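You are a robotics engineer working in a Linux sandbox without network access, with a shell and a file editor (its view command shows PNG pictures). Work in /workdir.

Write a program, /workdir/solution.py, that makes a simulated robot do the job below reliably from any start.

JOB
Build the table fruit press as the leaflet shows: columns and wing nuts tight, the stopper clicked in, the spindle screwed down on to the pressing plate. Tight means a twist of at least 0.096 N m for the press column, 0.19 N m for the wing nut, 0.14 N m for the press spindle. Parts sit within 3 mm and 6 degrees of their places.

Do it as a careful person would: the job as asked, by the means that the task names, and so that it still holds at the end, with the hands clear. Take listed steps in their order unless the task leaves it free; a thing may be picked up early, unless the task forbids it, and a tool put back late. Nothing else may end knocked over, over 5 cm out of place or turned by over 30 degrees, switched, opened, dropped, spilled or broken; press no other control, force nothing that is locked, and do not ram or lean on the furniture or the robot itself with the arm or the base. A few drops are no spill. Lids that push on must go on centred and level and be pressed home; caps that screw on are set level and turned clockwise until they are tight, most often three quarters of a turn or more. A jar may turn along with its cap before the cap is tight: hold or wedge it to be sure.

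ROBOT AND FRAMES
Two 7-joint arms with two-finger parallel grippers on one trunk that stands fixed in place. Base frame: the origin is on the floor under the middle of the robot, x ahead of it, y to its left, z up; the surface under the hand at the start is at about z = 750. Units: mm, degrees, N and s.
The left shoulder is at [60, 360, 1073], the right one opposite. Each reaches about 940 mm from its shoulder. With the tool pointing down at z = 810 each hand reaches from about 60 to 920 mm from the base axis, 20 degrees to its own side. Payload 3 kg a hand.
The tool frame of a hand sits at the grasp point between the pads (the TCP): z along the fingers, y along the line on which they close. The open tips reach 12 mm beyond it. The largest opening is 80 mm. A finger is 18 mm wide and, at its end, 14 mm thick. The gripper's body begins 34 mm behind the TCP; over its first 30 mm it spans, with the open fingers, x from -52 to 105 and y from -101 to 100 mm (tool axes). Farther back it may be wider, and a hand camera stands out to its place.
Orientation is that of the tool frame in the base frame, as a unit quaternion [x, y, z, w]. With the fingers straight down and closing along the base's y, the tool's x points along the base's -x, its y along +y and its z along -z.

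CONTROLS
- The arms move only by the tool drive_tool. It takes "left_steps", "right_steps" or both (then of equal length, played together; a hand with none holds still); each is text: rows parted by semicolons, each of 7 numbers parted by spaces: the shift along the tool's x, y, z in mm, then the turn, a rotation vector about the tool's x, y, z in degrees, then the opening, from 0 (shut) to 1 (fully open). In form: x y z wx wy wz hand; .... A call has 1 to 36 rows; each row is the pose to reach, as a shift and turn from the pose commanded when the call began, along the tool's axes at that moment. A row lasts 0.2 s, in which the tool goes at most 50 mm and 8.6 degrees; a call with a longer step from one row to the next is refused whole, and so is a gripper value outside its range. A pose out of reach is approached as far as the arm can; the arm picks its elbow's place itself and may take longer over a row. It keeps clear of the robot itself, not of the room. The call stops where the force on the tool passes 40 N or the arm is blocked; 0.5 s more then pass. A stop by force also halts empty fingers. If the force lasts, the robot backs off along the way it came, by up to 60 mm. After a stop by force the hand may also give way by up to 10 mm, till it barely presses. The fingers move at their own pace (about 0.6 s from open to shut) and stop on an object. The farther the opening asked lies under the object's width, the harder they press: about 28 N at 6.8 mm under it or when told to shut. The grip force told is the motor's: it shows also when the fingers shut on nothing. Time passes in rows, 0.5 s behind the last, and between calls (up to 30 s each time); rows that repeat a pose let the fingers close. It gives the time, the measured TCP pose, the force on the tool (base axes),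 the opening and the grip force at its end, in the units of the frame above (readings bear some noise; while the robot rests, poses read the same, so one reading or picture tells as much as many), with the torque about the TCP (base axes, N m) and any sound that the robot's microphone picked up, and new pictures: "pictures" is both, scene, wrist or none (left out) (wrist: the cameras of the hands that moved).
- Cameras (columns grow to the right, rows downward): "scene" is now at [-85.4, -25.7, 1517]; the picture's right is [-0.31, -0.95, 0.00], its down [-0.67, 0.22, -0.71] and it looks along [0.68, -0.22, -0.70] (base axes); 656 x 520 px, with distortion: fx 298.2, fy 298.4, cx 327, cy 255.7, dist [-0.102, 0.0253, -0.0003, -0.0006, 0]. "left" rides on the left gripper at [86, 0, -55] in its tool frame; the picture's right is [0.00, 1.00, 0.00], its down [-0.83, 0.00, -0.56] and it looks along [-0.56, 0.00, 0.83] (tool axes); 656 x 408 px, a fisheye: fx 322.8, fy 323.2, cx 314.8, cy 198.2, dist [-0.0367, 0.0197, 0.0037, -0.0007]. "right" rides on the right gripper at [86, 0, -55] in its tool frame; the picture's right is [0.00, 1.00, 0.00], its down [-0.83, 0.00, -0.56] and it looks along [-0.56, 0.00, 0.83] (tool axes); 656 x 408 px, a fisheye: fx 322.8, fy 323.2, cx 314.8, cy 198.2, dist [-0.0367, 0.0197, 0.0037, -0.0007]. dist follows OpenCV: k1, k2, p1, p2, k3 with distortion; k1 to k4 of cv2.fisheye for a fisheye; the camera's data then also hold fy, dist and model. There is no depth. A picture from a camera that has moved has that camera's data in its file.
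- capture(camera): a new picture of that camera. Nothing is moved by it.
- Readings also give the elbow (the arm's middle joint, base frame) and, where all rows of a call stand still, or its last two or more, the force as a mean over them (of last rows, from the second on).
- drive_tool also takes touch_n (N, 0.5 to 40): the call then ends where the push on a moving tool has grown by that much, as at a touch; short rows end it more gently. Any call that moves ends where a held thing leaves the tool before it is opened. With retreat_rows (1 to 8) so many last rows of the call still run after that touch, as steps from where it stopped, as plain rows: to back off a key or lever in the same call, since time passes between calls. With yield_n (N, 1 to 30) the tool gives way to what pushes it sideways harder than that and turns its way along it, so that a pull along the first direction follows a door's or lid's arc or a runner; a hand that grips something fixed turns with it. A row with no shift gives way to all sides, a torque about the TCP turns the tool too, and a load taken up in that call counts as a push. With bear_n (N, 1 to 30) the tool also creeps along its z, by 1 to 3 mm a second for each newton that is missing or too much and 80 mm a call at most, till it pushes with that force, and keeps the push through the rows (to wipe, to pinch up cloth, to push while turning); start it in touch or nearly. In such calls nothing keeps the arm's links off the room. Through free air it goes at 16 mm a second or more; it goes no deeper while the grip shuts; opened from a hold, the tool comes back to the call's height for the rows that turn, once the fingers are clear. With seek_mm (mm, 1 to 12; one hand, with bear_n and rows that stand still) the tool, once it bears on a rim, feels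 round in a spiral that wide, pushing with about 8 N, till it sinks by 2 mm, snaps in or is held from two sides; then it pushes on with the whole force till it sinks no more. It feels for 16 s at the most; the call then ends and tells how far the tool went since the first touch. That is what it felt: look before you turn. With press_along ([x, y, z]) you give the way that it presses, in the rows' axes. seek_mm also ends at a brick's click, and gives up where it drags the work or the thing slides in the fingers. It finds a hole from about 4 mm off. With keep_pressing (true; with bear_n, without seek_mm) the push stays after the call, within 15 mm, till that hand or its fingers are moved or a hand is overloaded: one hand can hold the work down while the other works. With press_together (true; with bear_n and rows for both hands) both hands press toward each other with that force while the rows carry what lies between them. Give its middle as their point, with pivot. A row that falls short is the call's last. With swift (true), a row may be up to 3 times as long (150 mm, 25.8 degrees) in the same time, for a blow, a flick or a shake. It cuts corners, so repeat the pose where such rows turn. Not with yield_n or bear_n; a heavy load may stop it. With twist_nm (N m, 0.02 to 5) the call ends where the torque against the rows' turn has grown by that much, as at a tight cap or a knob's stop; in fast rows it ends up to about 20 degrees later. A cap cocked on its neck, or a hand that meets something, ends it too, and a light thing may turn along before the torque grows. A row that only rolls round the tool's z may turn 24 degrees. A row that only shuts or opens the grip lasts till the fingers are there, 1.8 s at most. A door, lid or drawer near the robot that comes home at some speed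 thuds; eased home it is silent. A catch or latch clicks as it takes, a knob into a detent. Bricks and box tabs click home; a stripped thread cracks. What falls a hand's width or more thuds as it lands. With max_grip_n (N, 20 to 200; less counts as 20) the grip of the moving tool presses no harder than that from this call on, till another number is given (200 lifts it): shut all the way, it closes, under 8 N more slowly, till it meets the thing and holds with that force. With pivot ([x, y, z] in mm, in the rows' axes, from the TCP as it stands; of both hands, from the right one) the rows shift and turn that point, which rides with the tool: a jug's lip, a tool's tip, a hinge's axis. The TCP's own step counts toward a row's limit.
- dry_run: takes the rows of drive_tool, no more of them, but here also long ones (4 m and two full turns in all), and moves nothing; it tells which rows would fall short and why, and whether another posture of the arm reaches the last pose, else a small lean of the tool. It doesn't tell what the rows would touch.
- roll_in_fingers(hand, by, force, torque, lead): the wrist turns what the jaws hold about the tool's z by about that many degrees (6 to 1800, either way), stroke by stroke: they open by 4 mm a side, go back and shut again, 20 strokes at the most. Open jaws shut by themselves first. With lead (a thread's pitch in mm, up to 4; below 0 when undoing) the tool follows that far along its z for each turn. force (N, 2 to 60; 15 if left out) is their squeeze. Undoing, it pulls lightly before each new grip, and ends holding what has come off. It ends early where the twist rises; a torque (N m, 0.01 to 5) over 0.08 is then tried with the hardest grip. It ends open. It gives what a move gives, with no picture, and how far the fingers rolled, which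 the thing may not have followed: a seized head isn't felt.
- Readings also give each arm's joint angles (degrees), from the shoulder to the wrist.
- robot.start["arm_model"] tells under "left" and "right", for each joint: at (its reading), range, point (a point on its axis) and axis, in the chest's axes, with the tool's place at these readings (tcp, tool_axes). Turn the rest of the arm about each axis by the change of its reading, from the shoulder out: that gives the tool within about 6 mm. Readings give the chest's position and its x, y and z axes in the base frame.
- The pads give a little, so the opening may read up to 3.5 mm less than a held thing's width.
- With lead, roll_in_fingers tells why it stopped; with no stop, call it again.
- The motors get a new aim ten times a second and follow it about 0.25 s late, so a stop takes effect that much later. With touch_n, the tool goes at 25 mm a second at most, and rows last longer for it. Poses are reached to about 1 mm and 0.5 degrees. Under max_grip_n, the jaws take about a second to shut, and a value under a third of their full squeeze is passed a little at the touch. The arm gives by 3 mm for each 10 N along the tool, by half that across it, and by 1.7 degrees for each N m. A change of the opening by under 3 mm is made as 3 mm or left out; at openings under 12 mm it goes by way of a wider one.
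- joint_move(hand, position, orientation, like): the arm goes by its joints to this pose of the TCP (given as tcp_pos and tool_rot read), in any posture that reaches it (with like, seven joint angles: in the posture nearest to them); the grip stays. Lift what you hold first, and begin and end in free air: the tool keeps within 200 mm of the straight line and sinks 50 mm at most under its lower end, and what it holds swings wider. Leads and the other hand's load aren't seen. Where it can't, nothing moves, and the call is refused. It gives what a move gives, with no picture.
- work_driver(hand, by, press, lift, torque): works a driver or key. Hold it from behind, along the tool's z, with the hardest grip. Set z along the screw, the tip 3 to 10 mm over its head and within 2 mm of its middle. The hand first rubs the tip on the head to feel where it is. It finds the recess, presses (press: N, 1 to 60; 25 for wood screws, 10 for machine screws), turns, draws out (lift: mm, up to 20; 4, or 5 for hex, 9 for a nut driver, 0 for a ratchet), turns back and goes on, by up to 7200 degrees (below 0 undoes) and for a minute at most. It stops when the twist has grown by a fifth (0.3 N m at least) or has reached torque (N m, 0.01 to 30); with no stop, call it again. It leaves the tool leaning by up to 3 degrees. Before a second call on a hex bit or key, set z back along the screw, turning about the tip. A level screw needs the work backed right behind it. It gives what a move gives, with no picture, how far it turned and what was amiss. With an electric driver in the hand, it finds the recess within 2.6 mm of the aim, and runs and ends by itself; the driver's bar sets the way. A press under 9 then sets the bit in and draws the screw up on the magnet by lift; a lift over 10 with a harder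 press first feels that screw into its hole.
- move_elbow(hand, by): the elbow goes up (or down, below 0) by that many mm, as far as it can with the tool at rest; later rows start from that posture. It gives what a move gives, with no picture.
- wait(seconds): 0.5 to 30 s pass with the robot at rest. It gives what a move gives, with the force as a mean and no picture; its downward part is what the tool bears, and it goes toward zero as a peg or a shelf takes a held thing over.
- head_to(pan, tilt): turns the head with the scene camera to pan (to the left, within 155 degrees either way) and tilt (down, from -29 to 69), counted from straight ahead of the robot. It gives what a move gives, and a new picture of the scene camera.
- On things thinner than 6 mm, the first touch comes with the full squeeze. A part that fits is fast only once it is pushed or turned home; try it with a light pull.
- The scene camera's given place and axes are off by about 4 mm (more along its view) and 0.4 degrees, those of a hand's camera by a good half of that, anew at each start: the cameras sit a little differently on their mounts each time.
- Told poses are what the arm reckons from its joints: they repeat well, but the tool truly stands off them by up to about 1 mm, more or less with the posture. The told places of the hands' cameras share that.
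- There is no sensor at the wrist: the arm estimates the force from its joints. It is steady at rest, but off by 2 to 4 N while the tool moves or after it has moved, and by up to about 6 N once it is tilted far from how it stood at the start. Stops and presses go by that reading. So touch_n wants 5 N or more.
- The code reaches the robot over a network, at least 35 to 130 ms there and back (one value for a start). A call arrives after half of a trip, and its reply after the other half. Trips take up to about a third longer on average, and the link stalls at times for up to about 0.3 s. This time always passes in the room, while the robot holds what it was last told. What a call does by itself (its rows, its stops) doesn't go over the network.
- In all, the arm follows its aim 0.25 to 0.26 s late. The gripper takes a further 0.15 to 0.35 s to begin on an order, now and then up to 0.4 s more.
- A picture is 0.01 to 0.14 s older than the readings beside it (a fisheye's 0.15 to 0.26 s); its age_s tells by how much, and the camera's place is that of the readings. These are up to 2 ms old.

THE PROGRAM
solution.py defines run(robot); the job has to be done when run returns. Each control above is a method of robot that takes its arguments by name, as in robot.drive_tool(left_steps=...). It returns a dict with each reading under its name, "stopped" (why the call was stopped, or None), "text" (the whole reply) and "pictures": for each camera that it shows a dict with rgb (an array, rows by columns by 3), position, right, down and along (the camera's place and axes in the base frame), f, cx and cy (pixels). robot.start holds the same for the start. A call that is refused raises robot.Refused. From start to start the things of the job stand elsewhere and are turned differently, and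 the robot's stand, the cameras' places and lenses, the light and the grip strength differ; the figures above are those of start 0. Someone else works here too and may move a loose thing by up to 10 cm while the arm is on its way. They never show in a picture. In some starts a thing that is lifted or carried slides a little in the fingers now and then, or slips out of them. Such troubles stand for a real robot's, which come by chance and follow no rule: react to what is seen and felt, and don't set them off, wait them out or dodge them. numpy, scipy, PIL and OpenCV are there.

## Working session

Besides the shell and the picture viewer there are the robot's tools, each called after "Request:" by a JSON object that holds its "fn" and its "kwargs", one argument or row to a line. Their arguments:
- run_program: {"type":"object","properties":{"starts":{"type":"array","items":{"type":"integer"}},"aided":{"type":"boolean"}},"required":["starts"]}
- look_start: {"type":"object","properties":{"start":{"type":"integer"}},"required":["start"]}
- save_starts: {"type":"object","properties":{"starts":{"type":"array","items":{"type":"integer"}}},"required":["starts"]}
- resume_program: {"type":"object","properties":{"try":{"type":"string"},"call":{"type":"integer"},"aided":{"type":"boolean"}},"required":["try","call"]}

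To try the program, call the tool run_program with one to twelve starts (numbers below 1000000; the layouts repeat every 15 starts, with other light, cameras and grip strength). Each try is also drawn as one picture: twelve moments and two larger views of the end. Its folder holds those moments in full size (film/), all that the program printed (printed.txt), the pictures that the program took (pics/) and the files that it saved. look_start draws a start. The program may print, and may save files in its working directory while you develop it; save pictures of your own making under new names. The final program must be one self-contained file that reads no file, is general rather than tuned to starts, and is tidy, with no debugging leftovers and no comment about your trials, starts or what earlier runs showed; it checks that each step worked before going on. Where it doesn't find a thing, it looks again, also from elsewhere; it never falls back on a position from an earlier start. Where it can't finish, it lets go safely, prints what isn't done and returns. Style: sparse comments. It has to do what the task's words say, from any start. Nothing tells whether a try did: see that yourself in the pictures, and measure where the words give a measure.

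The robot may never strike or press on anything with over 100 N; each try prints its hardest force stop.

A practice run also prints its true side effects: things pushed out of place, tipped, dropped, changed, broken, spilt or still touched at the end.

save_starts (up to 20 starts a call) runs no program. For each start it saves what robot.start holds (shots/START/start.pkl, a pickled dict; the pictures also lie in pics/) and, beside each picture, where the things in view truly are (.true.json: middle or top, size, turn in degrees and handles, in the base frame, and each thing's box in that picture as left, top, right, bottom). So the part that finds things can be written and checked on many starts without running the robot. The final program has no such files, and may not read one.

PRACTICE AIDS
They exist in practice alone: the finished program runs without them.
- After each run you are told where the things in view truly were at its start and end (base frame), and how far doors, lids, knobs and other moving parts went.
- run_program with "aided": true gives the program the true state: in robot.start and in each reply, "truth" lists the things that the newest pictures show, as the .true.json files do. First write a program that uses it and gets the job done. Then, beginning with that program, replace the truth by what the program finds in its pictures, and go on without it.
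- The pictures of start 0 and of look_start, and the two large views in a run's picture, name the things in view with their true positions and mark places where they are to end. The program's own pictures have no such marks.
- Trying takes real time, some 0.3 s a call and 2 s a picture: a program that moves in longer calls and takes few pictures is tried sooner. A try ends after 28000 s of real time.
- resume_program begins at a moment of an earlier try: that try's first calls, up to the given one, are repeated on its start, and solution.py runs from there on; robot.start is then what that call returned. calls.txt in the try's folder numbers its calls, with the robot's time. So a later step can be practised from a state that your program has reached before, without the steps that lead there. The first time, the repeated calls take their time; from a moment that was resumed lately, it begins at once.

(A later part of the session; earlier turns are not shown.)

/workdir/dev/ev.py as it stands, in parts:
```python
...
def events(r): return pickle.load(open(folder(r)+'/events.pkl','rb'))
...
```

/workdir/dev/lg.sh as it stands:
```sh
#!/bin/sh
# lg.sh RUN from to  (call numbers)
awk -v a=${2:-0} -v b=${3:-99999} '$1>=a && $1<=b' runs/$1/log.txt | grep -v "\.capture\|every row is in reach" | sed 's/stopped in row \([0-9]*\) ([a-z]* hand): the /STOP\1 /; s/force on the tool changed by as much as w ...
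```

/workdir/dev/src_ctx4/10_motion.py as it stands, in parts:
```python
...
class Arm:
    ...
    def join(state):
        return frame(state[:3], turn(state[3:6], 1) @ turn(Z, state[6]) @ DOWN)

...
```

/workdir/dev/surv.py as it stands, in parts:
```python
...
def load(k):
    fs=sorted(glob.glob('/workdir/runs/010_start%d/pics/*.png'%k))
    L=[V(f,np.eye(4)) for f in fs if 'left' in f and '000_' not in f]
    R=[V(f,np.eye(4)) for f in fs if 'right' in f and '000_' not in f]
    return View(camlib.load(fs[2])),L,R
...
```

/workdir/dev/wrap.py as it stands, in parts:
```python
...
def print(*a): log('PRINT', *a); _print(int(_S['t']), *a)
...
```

```bash
cd /workdir; W=200 sh dev/lg.sh 015_start37 835 873; echo; W=260 sh dev/lg.sh 015_start42 880 895
```

```text
 835 1277.4 .r screw/fingers n2 [629.9 45.1 927.3] L0 Y-10 g45.0 F [0 0 -0] T-0.11 q [23, -16, 55] 
 836 1279.6 .r screw/wind_back n8 [629.4 44.8 926.8] L0 Y171 g45.0 F [-1 0 -0] T-0.09 q [52, -41, -113] 
 837 1282.8 .r screw/stroke n11 [630 45.3 926.7] L0 Y-10 g16.0 F [0 -2 0] T-0.07 q [21, -15, 54] 
 838 1284.2 .r screw/fingers n2 [629.9 45.2 926.7] L0 Y-10 g45.0 F [-1 -2 0] T-0.06 q [21, -15, 53] 
 839 1286.4 .r screw/wind_back n8 [629.5 45.9 926.4] L0 Y171 g45.0 F [0 0 -1] T-0.15 q [51, -40, -113] 
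 840 1290.5 .r screw/stroke n15 [629.4 45.4 925.9] L0 Y-3 g16.0 F [0 0 -0] T-0.14 q [23, -16, 47] 
 841 1291.6 .r screw/stroke n3 [629.5 45.4 925.9] L0 Y-10 g16.0 F [0 -1 -1] T-0.10 q [22, -15, 54] 
 842 1293.0 .r screw/fingers n2 [629.5 45.4 925.9] L0 Y-10 g45.0 F [0 -1 -1] T-0.09 q [22, -15, 54] 
 843 1295.2 .r screw/wind_back n8 [629.5 45.6 926.7] L0 Y171 g45.0 F [0 0 0] T-0.12 q [52, -41, -113] 
 844 1299.2 .r screw/stroke n15 [629.6 45.3 925.7] L0 Y-3 g15.7 F [0 0 0] T-0.29 q [24, -17, 48] 
 845 1300.4 .r screw/stroke n3 [629.6 45.3 925.7] L0 Y-10 g15.1 F [0 0 1] T-0.18 q [23, -16, 54] 
 846 1301.8 .r screw/fingers n2 [629.6 45.3 925.7] L0 Y-10 g45.2 F [0 0 1] T-0.19 q [23, -16, 54] 
 847 1304.0 .r screw/wind_back n8 [629.3 45.6 926.2] L0 Y171 g45.2 F [0 0 -1] T-0.16 q [52, -41, -113] 
 848 1306.2 .r screw/stroke n15 [628.6 45.9 926 ] L0 Y147 g15.3 F [-1 -1 0] T-0.07 q [48, -37, -91] STOP6 twist
 849 1307.8 .r screw/stroke n3 [629 45.6 926 ] L0 Y141 g16.0 F [0 -1 -1] T0.48 q [47, -36, -85] 
 850 1309.2 .r screw/fingers n2 [629 45.5 926.1] L0 Y140 g45.2 F [1 0 -1] T-0.10 q [47, -36, -84] 
 851 1310.6 .r screw/back_off n4 [629.3 45.4 961.2] L0 Y140 g45.2 F [0 -1 -0] T-0.17 q [48, -34, -86] 
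 852 1312.0 .r back_off/raise_elbow n1 [628.8 46.1 961.5] L0 Y140 g45.2 F [0 0 1] T-0.11 q [24, -15, -95] 
 852 1312.0 > confirm nut
 853 1312.0 EV132 inspect NUT 0.28 [629.5 45.9 912.4] t0.8 y-5 d[0.3 0.4 0.4] r[0.2 0.7 35.2] 
 853 1312.0 < confirm True 
 853 1312.0 real 7131 cpu 175 MB 216
 853 1312.0 > mount spindle
 853 1312.0 > find spindle
 855 1315.2 .r travel/go n11 [818.5 -322.8 879.8] L0 Y105 g79.9 F [-2 0 1] T-0.18 q [10, -9, -97] 
 858 1317.6 .r travel/go n8 [785.5 -295.8 879.9] L0 Y0 g79.9 F [0 0 0] T-0.22 q [-7, 6, 1] 
 859 1317.6 EV133 find SPINDLE 0.39 [816.1 -335.9 766.5] t86.1 y-173 
 859 1317.6 > plan spindle
 860 1317.6 LEG right c8.2 R [811.3 -290.2 777.7] L41 Y96 -> stand[614.8 -372 808.6] L45 Y89 grip[2.3 7.8 46.5] w11.5 short6
 860 1317.6 > pick spindle
 862 1321.6 .r travel/go n11 [809.4 -267.6 816.2] L41 Y96 g23.4 F [0 0 0] T-0.23 q [-9, -34, -63] STOP11 arm was blocked (forearm on something outside); the commanded pose is now 
 862 1321.6 PRINT spindle: the right arm did not get there
 863 1322.6 .r free_hand/fingers n2 [809.5 -267.5 816.1] L41 Y96 g23.4 F [0 0 0] T-0.24 q [-9, -34, -63] 
 864 1324.0 .r free_hand/back_off n4 [806.8 -245 842.2] L41 Y96 g23.4 F [1 -1 -2] T-0.32 q [-8, -34, -63] 
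 864 1324.0 > find spindle
 866 1326.5 .r travel/go n9 [798.2 -320.6 879 ] L0 Y60 g79.9 F [0 0 0] T-0.18 q [3, -2, -55] 
 869 1328.9 .r travel/go n8 [793.2 -278.1 879.1] L0 Y-45 g79.9 F [1 -2 0] T-0.15 q [-14, 12, 45] 
 870 1328.9 EV134 find SPINDLE 0.39 [816 -336 767.3] t86.8 y-173 
 870 1328.9 > plan spindle
 871 1328.9 LEG right c8.3 R [811.4 -290.3 777.9] L42 Y96 -> stand[614.8 -372 808.5] L45 Y89 grip[2.3 7.8 46.5] w11.5 short6
 871 1328.9 > pick spindle
 873 1333.3 .r travel/go n13 [810.2 -267.5 816.2] L42 Y96 g23.0 F [-1 0 0] T-0.26 q [-9, -35, -63] STOP13 arm was blocked; the commanded pose is now the measured one 
 873 1333.3 PRINT spindle: the right arm did not get there

 880 1374.8 EV134 see_load SPINDLE 0.09 [635.6 -61.8 944.1] t0.1 y-105 d[0 0 0] r[0 0 0] 
 880 1374.8 EV135 fit:see_load BASE 0.00 [636.6 -60.4 761.5] t0.0 y0 d[1.5 0.8 0 ] r[0 0 -0] 
 881 1376.6 .r transfer/put n5 [637.3 -60.6 1062.1] L0 Y75 g20.0 F [-1 2 -1] T0.09 q [-12, 4, -50] 
 881 1376.6 > enter
 882 1377.3 .r enter/align n1 [636.4 -60.4 1052.5] L0 Y72 g20.0 F [0 1 -2] T0.05 q [-13, 4, -47] 
 883 1379.3 .r enter/feel n7 [636.9 -60.6 1024.3] L0 Y72 g20.0 F [0 2 -1] T0.14 q [-12, 4, -47] 
 884 1380.2 .r enter/align n2 [637 -60.3 1047.3] L0 Y72 g20.0 F [1 1 -2] T0.10 q [-12, 4, -47] 
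 885 1382.0 .r enter/feel n6 [636.7 -60.2 1024.3] L0 Y72 g20.0 F [0 1 -1] T0.14 q [-12, 4, -47] 
 885 1382.0 < enter False left 14.7
 886 1383.2 .r transfer/put n3 [636.7 -60 1038.4] L0 Y72 g20.0 F [1 1 -2] T-0.02 q [-12, 4, -47] 
 887 1383.2 EV136 see_load SPINDLE 0.04 [636.8 -60.2 963.5] t0.1 y-108 d[0 0 0] r[0 0 0] 
 887 1383.2 EV137 fit:see_load BASE 0.00 [637.3 -60 761.5] t0.0 y0 d[0.7 0.4 0 ] r[0 0 -0.1] 
 888 1386.5 .r transfer/put n12 [637.9 -59.8 1226.2] L0 Y75 g20.0 F [0 0 -0] T0.13 q [-14, 4, -50] 
 889 1386.5 EV138 see_load SPINDLE 0.04 [637.6 -60 1151.3] t0.2 y-105 d[0 0 0] r[0 0 0] 
 889 1386.5 EV139 fit:see_load BASE 0.00 [637.9 -59.4 761.5] t0.0 y0 d[0.6 0.6 0 ] r[0 0 0.1] 
 890 1386.5 REFUSED drive_tool ['put', '<genexpr>'] row 1 steps farther than a row can; nothing moved {'right_steps': '0.183 -0.029 -40.775 -0.053 -0.125 14.195 0.000;0.366 -0.058 -81.549 -0.055 -0.126 14.717 0.000;0.549 -0.087 -122.324 -0.056 -0.127 15.238 0.
 890 1386.5 PRINT spindle: row 1 steps farther than a row can; nothing moved
 890 1386.5 > lay_down
 890 1386.5 > put
 892 1386.5 REFUSED drive_tool ['travel', 'go'] row 1 steps farther than a row can; nothing moved {'right_steps': '225.737 304.171 1.115 -0.071 -0.107 16.441 0.000;244.393 235.919 1.206 -0.088 -0.088 19.208 0.000;263.049 167.668 1.297 -0.105 -0.069 21.976 0.00
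 893 1386.5 REFUSED drive_tool ['feel', '<genexpr>'] row 1 steps farther than a row can; nothing moved {'right_steps': '-0.045 -0.000 9.237 -0.052 -0.124 13.674 0.000;-0.091 -0.000 18.473 -0.052 -0.124 13.674 0.000;-0.136 -0.000 27.710 -0.052 -0.124 13.674 0.0
 893 1386.5 PRINT Stopped: row 1 steps farther than a row can; nothing moved
 894 1386.5 .dry right right hand would fall short: row 6 (row 6: the arm would meet the robot's body; short by 50.0 mm and 0.0 degrees; no clear posture reaches the last pose from here; it does with the tool turned by [11.0, 11.0, 0.0] degrees about th
 895 1386.5 REFUSED drive_tool ['go', 'unwind'] row 1 steps farther than a row can; nothing moved {'right_steps': '34.514 62.070 0.171 -0.052 -0.124 13.674 0.000;69.027 124.141 0.341 -0.052 -0.124 13.674 0.000;103.541 186.211 0.512 -0.052 -0.124 13.674 0.000;1
 895 1386.5 PRINT Not parked: row 1 steps farther than a row can; nothing moved
 895 1386.5 PRINT Not done: spindle
```

```bash
cd /workdir; python3 - <<'E'
import pickle,numpy as np
for s in (165,31,18,34,35,21,37,24,40,41,42,43):
    ev=pickle.load(open(f'runs/015_start{s}/events.pkl','rb'))
    d=[(e['n'],np.linalg.svd(e['p1'][:3,:3])[1]) for e in ev if e['shape']=='BASE' and e['p1'] is not None]
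    b=[(e['n'],np.linalg.svd(e['p1'][:3,:3])[1]) for e in ev if e['shape']=='BOARD' and e['p1'] is not None]
    print(s,len(d),[(n,float('%.1g'%abs(v-1).max())) for n,v in d[-6:]],len(b),'%.1g'%abs(b[-1][1]-1).max())
E
W=200 sh dev/lg.sh 015_start24 498 532
```

```text
165 30 [(484, 6e-05), (487, 0.0002), (503, 0.0005), (548, 0.002), (610, 0.005), (698, 0.01)] 3 6e-15
31 5 [(14, 4e-16), (14, 2e-16), (96, 4e-16), (99, 1e-15), (121, 4e-15)] 2 2e-15
18 30 [(444, 4e-05), (447, 0.0001), (463, 0.0004), (508, 0.001), (573, 0.003), (716, 0.01)] 3 4e-15
34 4 [(14, 2e-16), (14, 3e-16), (94, 1e-15), (97, 3e-15)] 2 2e-15
35 30 [(461, 2e-05), (464, 7e-05), (480, 0.0002), (526, 0.0006), (588, 0.002), (713, 0.006)] 5 2e-14
21 30 [(455, 4e-05), (458, 0.0001), (474, 0.0004), (517, 0.001), (581, 0.003), (685, 0.01)] 3 4e-15
37 29 [(559, 5e-06), (656, 1e-05), (659, 4e-05), (675, 0.0001), (697, 0.0004), (805, 0.001)] 2 9e-16
24 34 [(459, 0.003), (479, 0.008), (502, 0.02), (504, 0.07), (506, 0.2), (512, 0.5)] 2 3e-15
40 31 [(430, 6e-05), (433, 0.0002), (450, 0.0006), (493, 0.002), (555, 0.005), (658, 0.01)] 3 2e-15
41 30 [(454, 2e-05), (457, 6e-05), (474, 0.0002), (496, 0.0005), (604, 0.002), (689, 0.005)] 3 3e-15
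42 35 [(781, 0.009), (876, 0.03), (878, 0.09), (880, 0.3), (887, 1.0), (889, 9.0)] 3 4e-15
43 4 [(14, 0.0), (14, 2e-16), (69, 9e-16), (72, 2e-15)] 2 3e-15
 498 696.6 .r pick/fingers n2 [490.4 -251.2 774.4] L0 Y92 g16.0 F [0 -1 2] T0.11 q [-3, 5, -81] 
 499 697.6 .r transfer/pick n2 [489.6 -251.4 798 ] L0 Y92 g16.0 F [0 1 -0] T0.09 q [-3, 4, -81] 
 499 697.6 > put
 501 701.3 .r travel/go n15 [628.8 -53.1 947.6] L0 Y75 g16.0 F [-1 0 0] T0.08 q [-1, 0, -47] 
 502 701.3 EV110 see_load NUT 0.09 [628.7 -53.4 934.5] t0.2 y75 d[0 0 0] r[0 0 0] 
 502 701.3 EV111 fit:see_load BASE 0.00 [627.3 -157.5 761.3] t0.0 y0 d[-1.8 0.6 0 ] r[0 0 0.2] 
 503 702.8 .r transfer/put n3 [627.4 -53.2 947.6] L0 Y75 g16.0 F [-1 0 1] T0.25 q [-1, 0, -47] 
 504 702.8 EV112 see_load NUT 0.09 [627.3 -53.5 934.5] t0.2 y75 d[0 0 0] r[0 0 0] 
 504 702.8 EV113 fit:see_load BASE 0.00 [627.2 -157.8 761.3] t0.0 y0 d[-0.1 -0.4 0 ] r[0 0 -0.3] 
 505 704.2 .r transfer/put n3 [627.9 -55.9 946.9] L0 Y75 g16.0 F [-1 1 0] T0.17 q [-1, 0, -47] 
 506 704.2 EV114 see_load NUT 0.09 [627.9 -56.2 933.8] t0.2 y75 d[0 0 0] r[0 0 0] 
 506 704.2 EV115 fit:see_load BASE 0.00 [627.4 -157.9 761.3] t0.0 y0 d[0.3 -0.1 0 ] r[0 0 -0] 
 507 705.7 .r transfer/put n3 [628.1 -61.5 945 ] L0 Y75 g16.0 F [-1 0 1] T0.17 q [-1, 0, -47] 
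 507 705.7 > enter
 508 706.9 .r enter/align n3 [628.9 -62.4 924.2] L0 Y77 g15.3 F [-5 -5 19] T0.24 q [-1, 0, -49] 
 509 707.7 .r enter/align n1 [628.6 -62.3 924.2] L0 Y77 g15.1 F [-1 -5 19] T0.29 q [-1, 0, -49] 
 510 708.7 .r enter/feel n4 [628.9 -62.5 924.3] L0 Y77 g15.1 F [0 -1 1] T0.15 q [-1, 0, -49] STOP2 touch
 510 708.7 < enter False left 22.8
 511 710.0 .r transfer/put n3 [629.2 -62.5 927.4] L0 Y77 g15.1 F [0 0 0] T0.07 q [-1, 0, -49] 
 512 710.0 EV116 see_load NUT 0.04 [630 -59.5 914.8] t19.6 y77 d[0.8 3.3 0.5] r[19 -4.5 0.1] 
 512 710.0 EV117 fit:see_load BASE 0.00 [627.4 -157.9 761.3] t0.0 y0 d[0 0 0] r[0 0 -0] 
 513 710.0 REFUSED drive_tool ['transfer', 'put'] row 5 steps farther than a row can; nothing moved {'right_steps': '3.646 -0.887 1.693 0.235 6.745 -0.783 0.000;7.292 -1.773 3.386 0.381 13.493 -1.561 
 513 710.0 PRINT nut: row 5 steps farther than a row can; nothing moved
 513 710.0 > lay_down
 513 710.0 > put
 515 714.0 .r travel/go n12 [718.4 17.2 784.1] L20 Y90 g15.1 F [0 0 1] T-0.06 q [-2, -13, -51] 
 516 714.0 EV118 see_load NUT 0.09 [718.4 12.5 771.9] t19.6 y90 d[0 0 0] r[0 0 0] 
 517 715.9 .r lay_down/put n5 [717.4 16.4 784.4] L0 Y90 g15.1 F [0 1 0] T0.04 q [5, -6, -57] 
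 518 715.9 EV119 see_load NUT 0.09 [717.4 16.1 771.3] t0.2 y90 d[0 0 0] r[0 0 0] 
 518 715.9 > enter
 519 716.9 .r put/enter n1 [717.6 16.5 780.2] L0 Y90 g15.1 F [0 0 1] T0.05 q [5, -6, -57] 
 520 718.2 .r enter/feel n5 [717.6 16.5 774.4] L0 Y90 g15.1 F [-2 0 2] T0.19 q [5, -6, -57] STOP4 touch
 520 718.2 < enter True left -0.1
 521 719.6 .r let_go/fingers n2 [717.6 16.5 774.4] L0 Y90 g28.3 F [-1 0 1] T0.17 q [5, -6, -57] 
 522 721.0 .r let_go/back_off n4 [718 16.4 809.1] L0 Y90 g28.3 F [-1 0 0] T0.31 q [6, -6, -57] 
 523 722.0 .r free_hand/fingers n2 [718 16.4 809 ] L0 Y90 g28.3 F [-1 0 0] T0.30 q [6, -6, -57] 
 524 723.5 .r free_hand/back_off n4 [717.6 16.8 843.9] L0 Y90 g28.3 F [0 -1 1] T-0.11 q [6, -6, -57] 
 524 723.5 > find nut
 526 725.2 .r travel/go n5 [710.7 -10.1 882.4] L0 Y75 g79.6 F [0 0 0] T0.11 q [4, -3, -44] 
 529 728.5 .r travel/go n12 [743.7 16.5 881.4] L0 Y180 g79.6 F [-1 1 1] T0.17 q [20, -19, -143] 
 530 728.5 EV120 find NUT 0.43 [715.1 21.7 761.4] t0.2 y120 
 530 728.5 > plan nut
 530 728.5 > clear_round nut
 530 728.5 PRINT nut: no hand gets at it
 531 731.9 .r free_hand/fingers n2 [743.6 16.6 881.5] L0 Y180 g79.6 F [-1 1 1] T0.17 q [20, -19, -143] 
 532 733.3 .r free_hand/back_off n4 [744.2 16.7 916.9] L0 Y180 g79.6 F [0 1 1] T-0.04 q [21, -18, -143] 
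 532 733.3 > find nut
```

```bash
cd /workdir; for s in 165 18 35 21 40 41; do echo == $s; grep "PRINT" runs/015_start$s/log.txt | cut -c1-150 | awk '!s[$3$4$5$6$7$8$9]++ || NR<12'; done
```

```text
== 165
 748 1101.7 PRINT The press is built.
== 18
 656  947.6 PRINT spindle: the fingers met something
 739 1074.2 PRINT spindle: the hand was stopped while it went back
 775 1134.8 PRINT The press is built.
== 35
 210  330.6 PRINT slat: it is no longer where it was
 653  949.9 PRINT spindle: the fingers met something
 761 1118.6 PRINT Not done: slat
== 21
 155  262.3 PRINT column: it does not get tight
 665 1046.7 PRINT spindle: it is no longer where it was
 734 1171.7 PRINT Not done: slat
== 40
 270  380.4 PRINT slat: it is no longer where it was
 317  427.6 PRINT slat: it is no longer where it was
 664  943.8 PRINT spindle: the hand was stopped while it went back
 673  951.8 PRINT spindle: it does not sit right
 734 1050.0 PRINT ^^^^^^^^^^^^^^^^^^^^^^^^^^^^^^^^^^^^^^^^^^^^^^^^^^^
== 41
 165  272.0 PRINT column: it does not get tight
 738 1098.8 PRINT Not done: column
```

```bash
cd /workdir; W=190 sh dev/lg.sh 015_start18 645 672; echo; W=190 sh dev/lg.sh 015_start35 642 666 | grep -v "\.r \|\.l "; echo;  W=190 sh dev/lg.sh 015_start21 655 678 | grep -v "\.r \|\.l "
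```

```text
 646 936.1 .r travel/go n6 [725.5 -369 880.9] L0 Y0 g79.9 F [0 0 0] T-0.07 q [-1, 1, -1] 
 649 938.5 .r travel/go n8 [760.4 -395.7 881.3] L0 Y105 g79.9 F [0 -1 -2] T0.07 q [16, -13, -100] 
 650 938.5 EV119 find SPINDLE 0.45 [791.2 -369.3 767.6] t86.5 y-90 
 650 938.5 > plan spindle
 651 938.5 LEG right c8.1 R [745.9 -369.7 778.9] L27 Y0 -> stand[611.6 -456.8 808.5] L60 Y113 grip[-1.1 8.5 45.9] w11.5 short6
 651 938.5 > pick spindle
 653 943.1 .r travel/go n13 [730.6 -369.7 809.8] L27 Y1 g23.3 F [-1 0 -2] T0.09 q [0, 5, -6] 
 654 943.1 EV120 fit:pick SPINDLE 0.00 [791.9 -369.2 767.6] t86.5 y-90 d[0.7 0.2 0 ] r[0 0 0.1] 
 654 943.1 still True
 655 945.1 .r pick/lower_round n1 [724.2 -368 811 ] L27 Y1 g23.3 F [0 0 -1] T-0.08 q [0, 5, -6] STOP1 arm was blocked (forearm on something outside); the commanded pose is now t 
 656 947.6 .r lower_round/feel n9 [724.9 -367.2 809.2] L27 Y1 g23.3 F [-1 -1 -0] T-0.14 q [0, 5, -6] STOP6 arm was blocked (forearm on something outside); the commanded pose is now t 
 656 947.6 PRINT spindle: the fingers met something
 657 948.5 .r free_hand/fingers n2 [725 -367.1 809.2] L27 Y1 g23.3 F [-1 -1 -0] T-0.15 q [0, 5, -6] 
 658 949.9 .r free_hand/back_off n4 [708.9 -367 840.4] L27 Y1 g23.3 F [-1 0 -1] T-0.10 q [0, 5, -6] 
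 658 949.9 > find spindle
 660 952.5 .r travel/go n9 [726.1 -369.6 880.3] L0 Y0 g79.9 F [0 0 -0] T0.01 q [-3, 2, -2] 
 663 955.7 .r travel/go n12 [759.7 -394.9 880.1] L0 Y105 g79.9 F [0 0 -2] T-0.03 q [15, -12, -100] 
 664 955.7 EV121 find SPINDLE 0.44 [791 -369.2 768.1] t86.9 y-90 
 664 955.7 > plan spindle
 665 955.7 LEG right c11.6 R [747.3 -369.6 775.4] L3 Y1 -> spot[750.6 -373.9 775.5] L3 Y60 grip[-0.7 5 44.1] w11.5 short2
 665 955.7 > pick spindle
 667 966.6 .r travel/go n10 [748.9 -370 810.5] L3 Y0 g24.1 F [0 -1 0] T0.13 q [-2, 2, -2] 
 668 966.6 EV122 fit:pick SPINDLE 0.00 [792.2 -368.7 768.1] t86.9 y-90 d[1.1 0.5 0 ] r[0 0 0.4] 
 668 966.6 still True
 669 967.5 .r pick/lower_round n1 [749.5 -368.7 799.3] L3 Y1 g24.1 F [0 -1 1] T0.01 q [-2, 2, -2] 
 670 969.3 .r lower_round/feel n6 [749.1 -369.7 775.7] L3 Y1 g24.1 F [0 -1 -0] T0.01 q [-2, 2, -2] 
 671 970.5 .r lower_round/feel n3 [749 -369.7 775.4] L3 Y1 g24.1 F [0 0 -0] T0.03 q [-2, 2, -2] STOP3 touch
 672 971.2 .r pick/lower_round n1 [749.1 -369.7 775.4] L3 Y1 g24.1 F [-1 0 -0] T0.04 q [-2, 2, -2] 

 647 942.7 EV120 find SPINDLE 0.41 [855.4 -376.7 768.8] t87.8 y121 
 647 942.7 > plan spindle
 648 942.7 LEG right c13.7 R [892.6 -354.9 777.4] L17 Y30 -> spot[781.9 -514.3 780.3] L18 Y-90 grip[1.8 6.7 43.4] w11.5 short4
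 648 942.7 > pick spindle
 651 947.1 EV121 fit:pick SPINDLE 0.00 [854.9 -376.2 768.8] t87.8 y121 d[-0.6 0.5 0 ] r[0 0 -0.1] 
 651 947.1 still True
 653 949.9 PRINT spindle: the fingers met something
 655 952.2 > find spindle
 661 958.2 EV122 find SPINDLE 0.39 [854.3 -376.7 767.6] t86.7 y121 
 661 958.2 > plan spindle
 662 958.2 LEG right c16.3 R [890.9 -355.5 778.7] L33 Y-150 -> spot[782 -513.6 781.6] L34 Y90 grip[2.3 8.3 42.8] w11.5 short6
 662 958.2 > pick spindle
 665 963.8 EV123 fit:pick SPINDLE 0.00 [854.2 -376.9 767.6] t86.7 y121 d[-0.1 -0.3 0 ] r[0 0 0.2] 
 665 963.8 still True

 656 1018.5 EV117 see_load SPINDLE 0.09 [616.9 -415.6 798.2] t0.2 y0 d[0 0 0] r[0 0 0] 
 656 1018.5 EV118 fit:see_load BOARD 0.00 [630.7 -111.9 761.6] t0.0 y0 d[0.3 -1.6 0 ] r[0 0 -0.2] 
 656 1018.5 > enter
 659 1039.9 < enter True left 0.6
 661 1043.4 > plan spindle
 662 1043.4 LEG right c0.1 [615.6 -416.9 837.5] L0 Y0 -> seat[631.8 -112.6 973.1] L0 Y75 grip[0 0 75] w19.5 short0
 662 1043.4 > pick spindle
 665 1046.7 EV119 fit:pick SPINDLE 0.00 [615.7 -417 762.5] t0.3 y0 d[0.1 -0.2 0 ] r[-0.3 0.1 -0.2] 
 665 1046.7 still False
 665 1046.7 PRINT spindle: it is no longer where it was
 668 1050.4 > find spindle
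 674 1054.9 EV120 find SPINDLE 0.49 [616.6 -414.8 764.6] t1.1 y5 
 674 1054.9 > plan spindle
 675 1054.9 LEG right c0.2 [615.6 -415.9 839.6] L1 Y5 -> seat[631.8 -112.6 973.1] L0 Y75 grip[0 0 75] w19.5 short0
 675 1054.9 > pick spindle
 678 1058.5 EV121 fit:pick SPINDLE 0.00 [616.7 -415.3 764.6] t1.1 y6 d[0.1 -0.5 0 ] r[0 0 0.7] 
 678 1058.5 still True
```

```bash
cd /workdir; W=170 sh dev/lg.sh 015_start35 205 222 | grep -v "\.r \|\.l "; echo;  W=170 sh dev/lg.sh 015_start40 265 282 | grep -v "\.r \|\.l "; W=170 sh dev/lg.sh 015_start40 312 329 | grep -v "\.r \|\.l "
```

```text
 205 327.1 > confirm slat
 206 327.1 EV33 inspect SLAT 0.45 [679.4 -159.7 785.6] t0.4 y1 d[-0.3 0 0 ] r[0.4 0.1 1.3] | est-true [0.5 -1 -0.2] tilt 0
 206 327.1 < confirm True 
 206 327.1 real 2319 cpu 171 MB 213
 206 327.1 > mount slat
 206 327.1 > plan slat
 207 327.1 LEG left c1.0 [649.2 215 846.5] L15 Y-90 -> seat[688.6 -188.5 866.5] L15 Y-54 grip[0 0.8 80.9] w8.4 short0
 207 327.1 > pick slat
 210 330.6 EV34 fit:pick SLAT 0.00 [648.9 213.2 765.6] t1.6 y0 d[-0.3 -1 0 ] r[1.6 0.2 -0.1] | est-true [-2.9 0 -0.2] tilt 0
 210 330.6 still False
 210 330.6 PRINT slat: it is no longer where it was
 212 333.0 > find slat
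 218 337.1 EV35 find SLAT 0.47 [652 212.3 766.3] t0.3 y-2 | est-true [-0.2 0.2 0.6] tilt 0
 218 337.1 > plan slat
 219 337.1 LEG left c0.8 [651.6 212.8 847.2] L15 Y-92 -> seat[688.6 -188.5 866.5] L15 Y-54 grip[0 0.8 80.9] w8.4 short0
 219 337.1 > pick slat
 222 339.9 EV36 fit:pick SLAT 0.00 [652 212.2 766.3] t0.3 y-1 d[0 -0.1 0 ] r[0 0 0.5] | est-true [-0.2 0 0.6] tilt 0
 222 339.9 still True

 265 376.5 > confirm slat
 266 376.5 EV54 inspect SLAT 0.29 [589.4 -30.4 785.7] t0.4 y143 d[-0.1 0.1 0.5] r[0.2 -0.3 -1.6] | est-true [0.1 -0.5 0 ] tilt 0
 266 376.5 < confirm True 
 266 376.5 real 2247 cpu 97 MB 200
 266 376.5 > mount slat
 266 376.5 > plan slat
 267 376.5 LEG left c0.7 [550.2 219.1 846.2] L15 Y-90 -> seat[646.1 -12.4 866.1] L15 Y-18 grip[0 -0.8 80.9] w8.4 short0
 267 376.5 > pick slat
 270 380.4 EV55 fit:pick SLAT 0.00 [550.8 219.5 765.3] t1.1 y0 d[0.6 -0.4 0 ] r[0.2 -1.1 -0.4] | est-true [-2 -0.7 -0.5] tilt 0
 270 380.4 still False
 270 380.4 PRINT slat: it is no longer where it was
 272 382.9 > find slat
 278 387.3 EV56 find SLAT 0.45 [552.7 218.8 766.3] t0.7 y1 | est-true [0.2 -1.1 0.5] tilt 0
 278 387.3 > plan slat
 279 387.3 LEG left c0.6 [551.8 218.1 847.2] L15 Y-89 -> seat[646.1 -12.4 866.1] L15 Y-18 grip[0 -0.8 80.9] w8.4 short0
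 279 387.3 > pick slat
 282 390.1 EV57 fit:pick SLAT 0.00 [552.8 218.8 766.3] t0.7 y1 d[0.1 0 0 ] r[0 0 0.1] | est-true [0.3 -1.2 0.5] tilt 0
 282 390.1 still True
 312 424.6 > confirm slat
 313 424.6 EV66 inspect SLAT 0.25 [613.7 -12.8 785.7] t0.1 y-72 d[0 0.1 0.4] r[0.1 0.1 0.4] | est-true [-0.2 -0.9 -0.1] tilt 0
 313 424.6 < confirm True 
 313 424.6 real 2487 cpu 99 MB 200
 313 424.6 > mount slat
 313 424.6 > plan slat
 314 424.6 LEG left c1.0 [550.4 173.4 846.2] L8 Y-90 -> seat[645.1 -107.9 866.2] L7 Y18 grip[0 -0.4 81 ] w8.4 short0
 314 424.6 > pick slat
 317 427.6 EV67 fit:pick SLAT 0.00 [551.3 173.3 765.3] t1.1 y0 d[0.9 -0.5 0 ] r[0.4 -1 -0.4] | est-true [-1.5 -1 -0.5] tilt 0
 317 427.6 still False
 317 427.6 PRINT slat: it is no longer where it was
 319 430.1 > find slat
 325 434.2 EV68 find SLAT 0.50 [551 174.3 766.6] t0.3 y2 | est-true [-0.8 0.3 0.8] tilt 0
 325 434.2 > plan slat
 326 434.2 LEG left c0.9 [551.4 173.8 847.6] L8 Y-88 -> seat[645.1 -107.9 866.2] L7 Y18 grip[0 -0.4 81 ] w8.4 short0
 326 434.2 > pick slat
 329 437.3 EV69 fit:pick SLAT 0.00 [551.1 174.3 766.6] t0.3 y2 d[0.1 0 0 ] r[0 0 -0.2] | est-true [-0.7 0.2 0.8] tilt 0
 329 437.3 still True
```

```bash
cd /workdir; ls runs/015_start37 runs/015_start37/film; W=220 sh dev/lg.sh 015_start35 648 654; grep -c . runs/015_start37/calls.txt; grep -n "forearm\|blocked" runs/01[45]_start*/log.txt | cut -c1-200 | awk -F: '{c[$1]++; if (c[$1]<3) print}'
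```

```text
runs/015_start37:
calls.txt
events.pkl
film
film.png
log.txt
pics
printed.txt
solution.py

runs/015_start37/film:
00_0s.png
01_39s.png
02_114s.png
03_165s.png
04_229s.png
05_325s.png
06_449s.png
07_625s.png
08_863s.png
09_1040s.png
10_1217s.png
11_1404s.png
 648 942.7 LEG right c13.7 R [892.6 -354.9 777.4] L17 Y30 -> spot[781.9 -514.3 780.3] L18 Y-90 grip[1.8 6.7 43.4] w11.5 short4
 648 942.7 > pick spindle
 650 947.1 .r travel/go n7 [883.1 -360 810.8] L17 Y30 g23.8 F [2 -1 1] T0.13 q [10, 0, -34] 
 651 947.1 EV121 fit:pick SPINDLE 0.00 [854.9 -376.2 768.8] t87.8 y121 d[-0.6 0.5 0 ] r[0 0 -0.1] 
 651 947.1 still True
 652 948.2 .r pick/lower_round n1 [885.4 -358.2 800 ] L17 Y30 g23.8 F [2 -1 -1] T0.14 q [10, 0, -34] 
 653 949.9 .r lower_round/feel n6 [895.4 -356.1 787.3] L18 Y30 g23.8 F [1 -3 -0] T-0.05 q [10, 0, -34] 
 653 949.9 PRINT spindle: the fingers met something
 654 950.9 .r free_hand/fingers n2 [895.5 -356 787.3] L18 Y30 g23.8 F [1 -3 -0] T-0.04 q [10, 0, -34] 
939
runs/015_start18/log.txt:1018: 655  945.1   .r pick/lower_round n1 [ 724.2 -368.   811. ] L27 Y1 g23.3 F [ 0. -0. -1.] T-0.08 q [0, 5, -6] stopped in row 1 (right hand): the arm was blocked (forearm o
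runs/015_start18/log.txt:1019: 656  947.6   .r lower_round/feel n9 [ 724.9 -367.2  809.2] L27 Y1 g23.3 F [-1. -1. -0.] T-0.14 q [0, 5, -6] stopped in row 6 (right hand): the arm was blocked (forearm o
runs/015_start37/log.txt:915: 605  900.3   .r lower_round/feel n7 [ 747.4 -281.7  806.6] L31 Y82 g40.0 F [-1.  0.  0.] T-0.16 q [-4, -29, -51] stopped in row 4 (right hand): the arm was blocked (forea
runs/015_start37/log.txt:1282: 862 1321.6   .r travel/go n11 [ 809.4 -267.6  816.2] L41 Y96 g23.4 F [-0.  0.  0.] T-0.23 q [-9, -34, -63] stopped in row 11 (right hand): the arm was blocked (forearm o
runs/015_start42/log.txt:103:  75  108.3   .r enter/feel n5 [ 725.7 -401.9  796.2] L32 Y90 g13.9 F [-0. -0. -0.] T0.20 q [-33, -10, -74] stopped in row 3 (right hand): the arm was blocked (forearm on 
```

View /workdir/runs/015_start37/film/11_1404s.png

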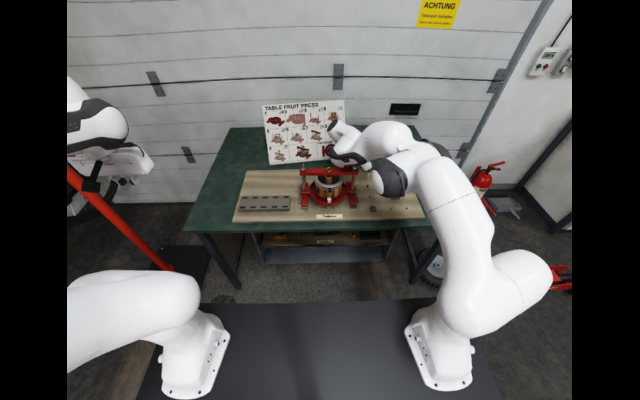

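```bash
cd /workdir; W=220 sh dev/lg.sh 015_start42 68 80; W=200 sh dev/lg.sh 015_start37 598 606
```

```text
 68 99.5 .r pick/lower_round n1 [821 -52.5 776.8] L16 Y192 g27.3 F [0 1 0] T0.12 q [0, -5, -166] 
 69 100.8 .r pick/fingers n2 [820.9 -52.6 777.7] L16 Y192 g13.9 F [1 2 -1] T0.06 q [0, -5, -166] 
 70 101.8 .r transfer/pick n2 [820.9 -52.4 800.8] L16 Y192 g13.9 F [1 0 -1] T0.01 q [1, -6, -166] 
 70 101.8 > put
 72 106.2 .r travel/go n19 [721.2 -403.3 795.5] L33 Y91 g13.9 F [0 0 -0] T0.18 q [-33, -10, -74] 
 73 106.2 EV14 see_load STOPPER 0.09 [721.1 -393 793.4] t110.0 y-1 d[0 0 0] r[0 0 0] | est-true [0.2 -0.1 -0.1] tilt 108
 73 106.2 > enter
 74 107.2 .r put/enter n1 [722.4 -402.7 795.9] L32 Y90 g13.9 F [-1 2 0] T0.23 q [-33, -10, -74] 
 75 108.3 .r enter/feel n5 [725.7 -401.9 796.2] L32 Y90 g13.9 F [0 0 -0] T0.20 q [-33, -10, -74] STOP3 arm was blocked (forearm on something outside); the commanded pose is now t 
 75 108.3 < enter True left 11.7
 76 109.6 .r let_go/fingers n2 [724.8 -402.1 796 ] L32 Y90 g27.8 F [0 1 1] T0.28 q [-33, -10, -74] 
 77 111.0 .r let_go/back_off n4 [724.3 -383.5 825.1] L32 Y90 g27.8 F [-2 1 1] T0.18 q [-33, -11, -73] 
 77 111.0 > find stopper
 79 113.3 .r travel/go n8 [705.8 -429 897.4] L0 Y45 g80.0 F [1 2 -1] T0.01 q [-29, 20, -63] 
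 598 888.4 .r travel/go n8 [723.2 -308.8 899.4] L0 Y-60 g79.9 F [0 0 -0] T-0.12 q [-18, 12, 56] 
 599 888.4 EV100 find PLATE 0.41 [729.4 -380.1 803.2] t107.0 y172 | est-true [-0.7 1.5 -1.2] tilt 107
 599 888.4 > plan plate
 600 888.4 LEG right c8.8 [741.4 -299.1 783.2] L32 Y82 -> spot[681.4 -539.1 844.3] L51 Y102 grip[0 4.8 84.2] w27.8 short2
 600 888.4 > pick plate
 602 898.0 .r travel/go n13 [744 -280.8 813 ] L32 Y82 g40.0 F [0 0 1] T-0.20 q [-4, -28, -51] 
 603 898.0 EV101 fit:pick PLATE 0.00 [729.3 -380.8 803.2] t107.0 y172 d[-0.1 -0.6 0 ] r[0 0 -0] | est-true [-0.8 0.8 -1.2] tilt 107
 603 898.0 still True
 604 899.0 .r pick/lower_round n1 [744.7 -283.6 806.5] L32 Y82 g40.0 F [-1 0 1] T-0.18 q [-4, -29, -51] 
 605 900.3 .r lower_round/feel n7 [747.4 -281.7 806.6] L31 Y82 g40.0 F [-1 0 0] T-0.16 q [-4, -29, -51] STOP4 arm was blocked (forearm on something outside); the commanded pose is now t 
 605 900.3 PRINT plate: the fingers met something
 606 901.3 .r free_hand/fingers n2 [747.2 -282.5 806.8] L31 Y82 g40.0 F [-1 0 1] T-0.19 q [-4, -29, -51] 
```

```bash
cd /workdir; for a in "37 110 116" "37 535 541" "37 577 583" "42 602 608" "42 648 654"; do set -- $a; echo "== $a"; W=210 sh dev/lg.sh 015_start$1 $2 $3 | grep -v "still\|> "; done
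```

```text
== 37 110 116
 110 145.9 .r pick/lower_round n1 [615.7 -248.1 881.4] L1 Y45 g29.5 F [0 -1 2] T-0.02 q [-6, 2, -34] 
 111 147.7 .r lower_round/feel n6 [615.8 -248 859 ] L1 Y45 g29.5 F [-1 -1 1] T0.08 q [-5, 2, -34] 
 112 149.1 .r pick/fingers n2 [615.8 -247.9 859.1] L1 Y45 g15.1 F [-1 -1 1] T0.08 q [-5, 2, -35] 
 113 150.1 .r transfer/pick n2 [615.7 -248 882.6] L1 Y45 g15.1 F [-1 0 -3] T-0.10 q [-6, 2, -34] 
 115 151.6 .r travel/go n11 [617.9 -232.1 978.6] L1 Y48 g0.0 F [-1 0 -0] T-0.09 q [-5, 0, -34] STOP5 held thing left the tool; the commanded pose is now the measured one 
 115 151.6 PRINT column: it left the fingers
 116 153.0 .r free_hand/fingers n2 [618.7 -232.2 978.3] L1 Y48 g14.0 F [-1 0 0] T-0.04 q [-5, 0, -34] 
== 37 535 541
 535 817.5 .l pick/lower_round n1 [687.3 168 801.3] L0 Y-135 g25.4 F [0 -1 -0] T0.16 q [15, -16, -107] 
 536 819.3 .l lower_round/feel n6 [687.4 168.7 776.7] L0 Y-135 g25.4 F [1 -1 -2] T0.13 q [14, -17, -107] 
 537 820.7 .l pick/fingers n2 [687.5 168.7 776.8] L0 Y-135 g13.7 F [1 0 -2] T0.16 q [14, -17, -107] 
 538 821.7 .l transfer/pick n2 [687.5 168.1 800.2] L0 Y-135 g13.7 F [0 -1 -2] T0.16 q [15, -16, -107] 
 540 823.6 .l travel/go n19 [688.9 148.5 956.7] L0 Y-122 g0.0 F [1 2 -2] T0.15 q [18, -10, -97] STOP6 held thing left the tool; the commanded pose is now the measured one thud 
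 540 823.6 PRINT hoop: it left the fingers
 541 824.8 .l free_hand/fingers n2 [688.7 148.6 957.1] L0 Y-122 g14.0 F [1 0 -2] T0.11 q [18, -10, -97] 
== 37 577 583
 577 866.1 .r pick/lower_round n1 [722.7 -428.5 872.7] L0 Y46 g39.4 F [1 0 0] T-0.05 q [-3, 2, -53] 
 578 867.9 .r lower_round/feel n6 [723 -428.7 847.5] L0 Y46 g39.4 F [0 0 1] T0.01 q [-2, 2, -53] 
 579 869.3 .r pick/fingers n2 [723 -428.8 847.6] L0 Y46 g27.2 F [0 -1 1] T0.03 q [-2, 2, -53] 
 580 870.3 .r transfer/pick n2 [722.4 -428.6 870.8] L0 Y46 g27.2 F [0 0 -2] T-0.13 q [-2, 2, -53] 
 582 872.4 .r travel/go n19 [711.4 -383.9 1026.7] L0 Y48 g0.0 F [0 -1 0] T-0.08 q [-1, 0, -50] STOP7 held thing left the tool; the commanded pose is now the measured one thud 
 582 872.4 PRINT plate: it left the fingers
 583 873.8 .r free_hand/fingers n2 [711.2 -384.3 1026.8] L0 Y48 g14.0 F [0 -1 -1] T-0.05 q [-1, 0, -50] 
== 42 602 608
 602 926.0 .r pick/lower_round n1 [794 -280.3 873.2] L0 Y50 g40.0 F [0 0 0] T0.15 q [12, -10, -38] 
 603 927.8 .r lower_round/feel n6 [794.9 -281.1 847.9] L0 Y50 g40.0 F [0 2 0] T0.20 q [11, -11, -38] 
 604 929.1 .r pick/fingers n2 [794.9 -281.1 847.7] L0 Y50 g27.8 F [0 1 0] T0.19 q [11, -10, -38] 
 605 930.1 .r transfer/pick n2 [794.7 -280.9 871.5] L0 Y50 g27.8 F [0 1 -1] T0.02 q [11, -10, -38] 
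 607 932.2 .r travel/go n17 [769.6 -246.5 1029 ] L0 Y52 g0.0 F [-2 3 0] T0.04 q [14, -8, -38] STOP7 held thing left the tool; the commanded pose is now the measured one thud 
 607 932.2 PRINT plate: it left the fingers
 608 933.5 .r free_hand/fingers n2 [769.5 -246.5 1028.9] L0 Y52 g13.9 F [-1 2 1] T0.08 q [14, -8, -38] 
== 42 648 654
 648 1011.1 .r travel/go n13 [755.6 -485 799.6] L62 Y-88 g39.4 F [1 0 0] T0.01 q [9, 44, 51] 
 649 1011.1 EV103 fit:pick PLATE 0.00 [751.2 -365.5 803.7] t107.0 y0 d[-0.1 0 0 ] r[0 0 0] | est-true [0.8 -1.5 -0.7] tilt 107
 650 1012.0 .r pick/lower_round n1 [755 -475.3 793.9] L62 Y-88 g39.4 F [0 0 -1] T0.06 q [10, 44, 50] 
 651 1013.8 .r lower_round/feel n6 [753.8 -453.6 782.9] L62 Y-88 g39.4 F [0 -1 0] T-0.08 q [10, 44, 49] 
 652 1015.1 .r pick/fingers n2 [753.8 -453.7 782.9] L62 Y-88 g26.7 F [0 -1 0] T-0.08 q [10, 44, 49] 
 653 1016.2 .r transfer/pick n2 [753.9 -454.2 807.6] L62 Y-88 g0.0 F [1 -2 2] T0.04 q [10, 45, 50] STOP2 held thing left the tool; the commanded pose is now the measured one 
 653 1016.2 PRINT plate: it left the fingers
 654 1017.8 .r free_hand/fingers n2 [753.9 -454.2 807.5] L62 Y-88 g13.9 F [1 0 1] T0.03 q [10, 45, 50] 
```

```bash
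cd /workdir; python3 - <<'E'
import pickle,numpy as np
np.set_printoptions(suppress=True,precision=1,linewidth=220)
for s in (165,18,34,35,21,37,40,41,43):
    ev=pickle.load(open(f'runs/015_start{s}/events.pkl','rb'))
    b=[e for e in ev if e['shape']=='BASE' and e['p1'] is not None]
    p0=b[1]['p1']
    print(s,p0[:3,3],' '.join('%s%+.1f,%+.1f'%(e['views'][0][1][0],*(e['p1']-p0)[:2,3]) for e in b[2:]))
E
```

```text
165 [ 629.6 -210.8  760.8] r+0.3,+0.2 r+0.5,-0.3 r-0.0,+0.9 r+0.7,-0.4 r+0.3,-0.3 r+0.1,-0.1 r+0.2,-0.4 r+0.8,-0.3 l+1.7,+0.0 l+1.7,+0.2 r+0.6,-0.5 r+0.3,-0.7 r-0.2,-0.4 r-0.3,-0.6 r-0.1,+0.0 r-0.2,-0.3 r+0.2,-0.3 l+1.8,+0.8 l+1.8,+1.1 l+1.3,+1.2 l+0.8,+1.1 l+2.0,+0.4 r+0.2,-0.8 r+0.1,-0.6 r+0.1,-0.8 r+0.0,-1.1 r-0.5,-1.0 r+0.5,-1.9
18 [ 630.  -160.   761.7] r+0.3,-0.2 r+0.8,+0.3 r-0.3,+0.5 l-0.2,-0.1 l+0.0,-0.2 l-0.2,+0.2 l+0.2,+0.2 l+0.4,-0.0 l-0.8,+0.6 l-0.8,+0.2 r-0.5,+0.3 r-0.1,-0.2 r-0.9,+0.1 r-0.5,+0.5 r-0.8,+0.5 r-0.9,+0.1 r-0.5,+0.4 l+0.2,+0.5 l+0.5,+0.7 r-0.6,+0.6 r-1.0,+0.2 l+0.2,+0.3 r-0.8,-0.0 r-0.3,+0.0 r-0.2,-0.1 r-0.7,+0.4 r-0.6,+0.5 r-0.9,-0.8
34 [ 630.1 -208.9  761.7] l+1.6,-1.0 l+3.2,-1.0
35 [ 729.2 -158.4  761.6] r+0.7,-0.5 r+0.4,-0.2 r+0.6,-0.1 r-0.3,+0.5 l+0.4,-1.6 l+0.6,-1.7 l+0.6,-1.4 l+0.9,-1.3 l+1.3,-1.0 r+0.6,+0.2 r-0.0,+0.6 r+0.3,+0.6 r-0.5,-0.0 r-0.8,+0.2 r-0.2,+0.6 r-0.3,+0.1 r-0.5,+0.4 r-0.6,+0.3 r-0.1,+0.1 r-1.0,-0.0 r-0.5,+0.1 l-0.3,-0.9 r-0.7,-0.4 r-0.4,+0.0 r-0.6,+0.0 r-0.3,-0.4 r-0.9,+0.2 r-1.7,-0.4
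21 [ 631.  -110.7  761.6] r+0.3,-0.4 r+0.3,-0.2 r-0.0,+0.0 r+0.4,-0.9 l-0.8,-0.1 l-0.6,-0.4 l-0.0,+0.5 l+0.3,+0.5 l-0.1,-0.4 l-0.2,-0.1 l+0.0,-0.2 r+0.5,-1.7 r+0.4,-1.1 r-0.2,-1.5 r+0.0,-0.9 r-0.0,-1.0 r+0.3,-1.0 l-0.0,-0.1 l+0.2,-0.1 l-0.8,+0.8 l-1.0,+0.3 l-0.0,+0.5 r+0.2,-1.5 r+0.5,-1.1 r+0.3,-1.0 r+0.3,-1.2 r+0.9,-1.9 r+1.0,-1.8
37 [629.5 -59.4 761.1] r+0.5,+0.5 r-0.1,+0.3 r+0.5,+0.3 l-0.0,-0.8 l-0.4,-1.0 l-0.0,-0.5 l+0.2,-0.7 l-0.7,-0.7 l-0.9,-0.5 l+0.4,+0.5 l+0.2,+0.3 r+0.0,-0.3 r-0.5,+0.8 l+0.2,+0.1 l+0.2,+0.1 l+0.1,-0.2 l-0.2,-0.1 l+0.1,-0.2 l-0.0,-0.2 l+0.1,-0.8 l+0.1,-0.7 l-0.7,-0.6 r-0.6,-0.1 r-0.2,+0.6 r-0.6,+0.5 r-0.6,+0.1 r-0.4,-0.0
40 [629.4 -60.3 761.2] l+0.6,-0.2 l+0.6,-0.4 r-0.3,+0.1 r+0.6,+0.3 l+0.1,-0.4 l+0.3,-0.7 l-0.1,-0.5 l+0.5,-0.6 l+0.5,-0.6 l-0.3,-0.1 l-0.2,-0.3 l+0.8,+0.2 l+0.7,+0.6 l+0.6,-0.1 l-0.1,+0.4 l-0.1,-0.1 l+0.5,-0.1 l+0.8,+0.1 l+0.6,-0.1 l+0.7,-0.1 r-0.0,-1.0 r-0.5,+0.2 l+0.6,+0.3 r-0.5,-0.7 r-0.3,-0.1 r-0.6,+0.1 r-0.8,+0.1 r-0.6,-0.8 r-0.9,-1.4
41 [ 629.4 -109.6  761.6] r+0.5,+0.1 r-0.2,-0.1 r+0.2,-0.4 l-0.5,-0.6 l-0.7,-0.7 l-0.7,-0.4 l+0.0,-0.6 l-0.9,-1.0 l-0.6,+0.1 l-0.7,-0.1 l-0.4,-0.4 l-0.8,-0.0 l-1.1,-0.9 l-1.1,-0.1 l-1.0,-0.4 l-1.3,-0.2 l-1.0,-0.4 l-0.9,-0.5 l-1.1,-0.2 r-1.1,-0.3 r-0.4,-0.1 l-0.4,-0.0 r-0.7,-0.5 r-0.4,-0.2 r-0.7,-0.4 r-1.0,-0.7 r-0.3,-0.3 r-1.0,-0.8
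43 [679.5  -8.1 761.5] l-0.1,-0.8 l+0.3,-1.0
```

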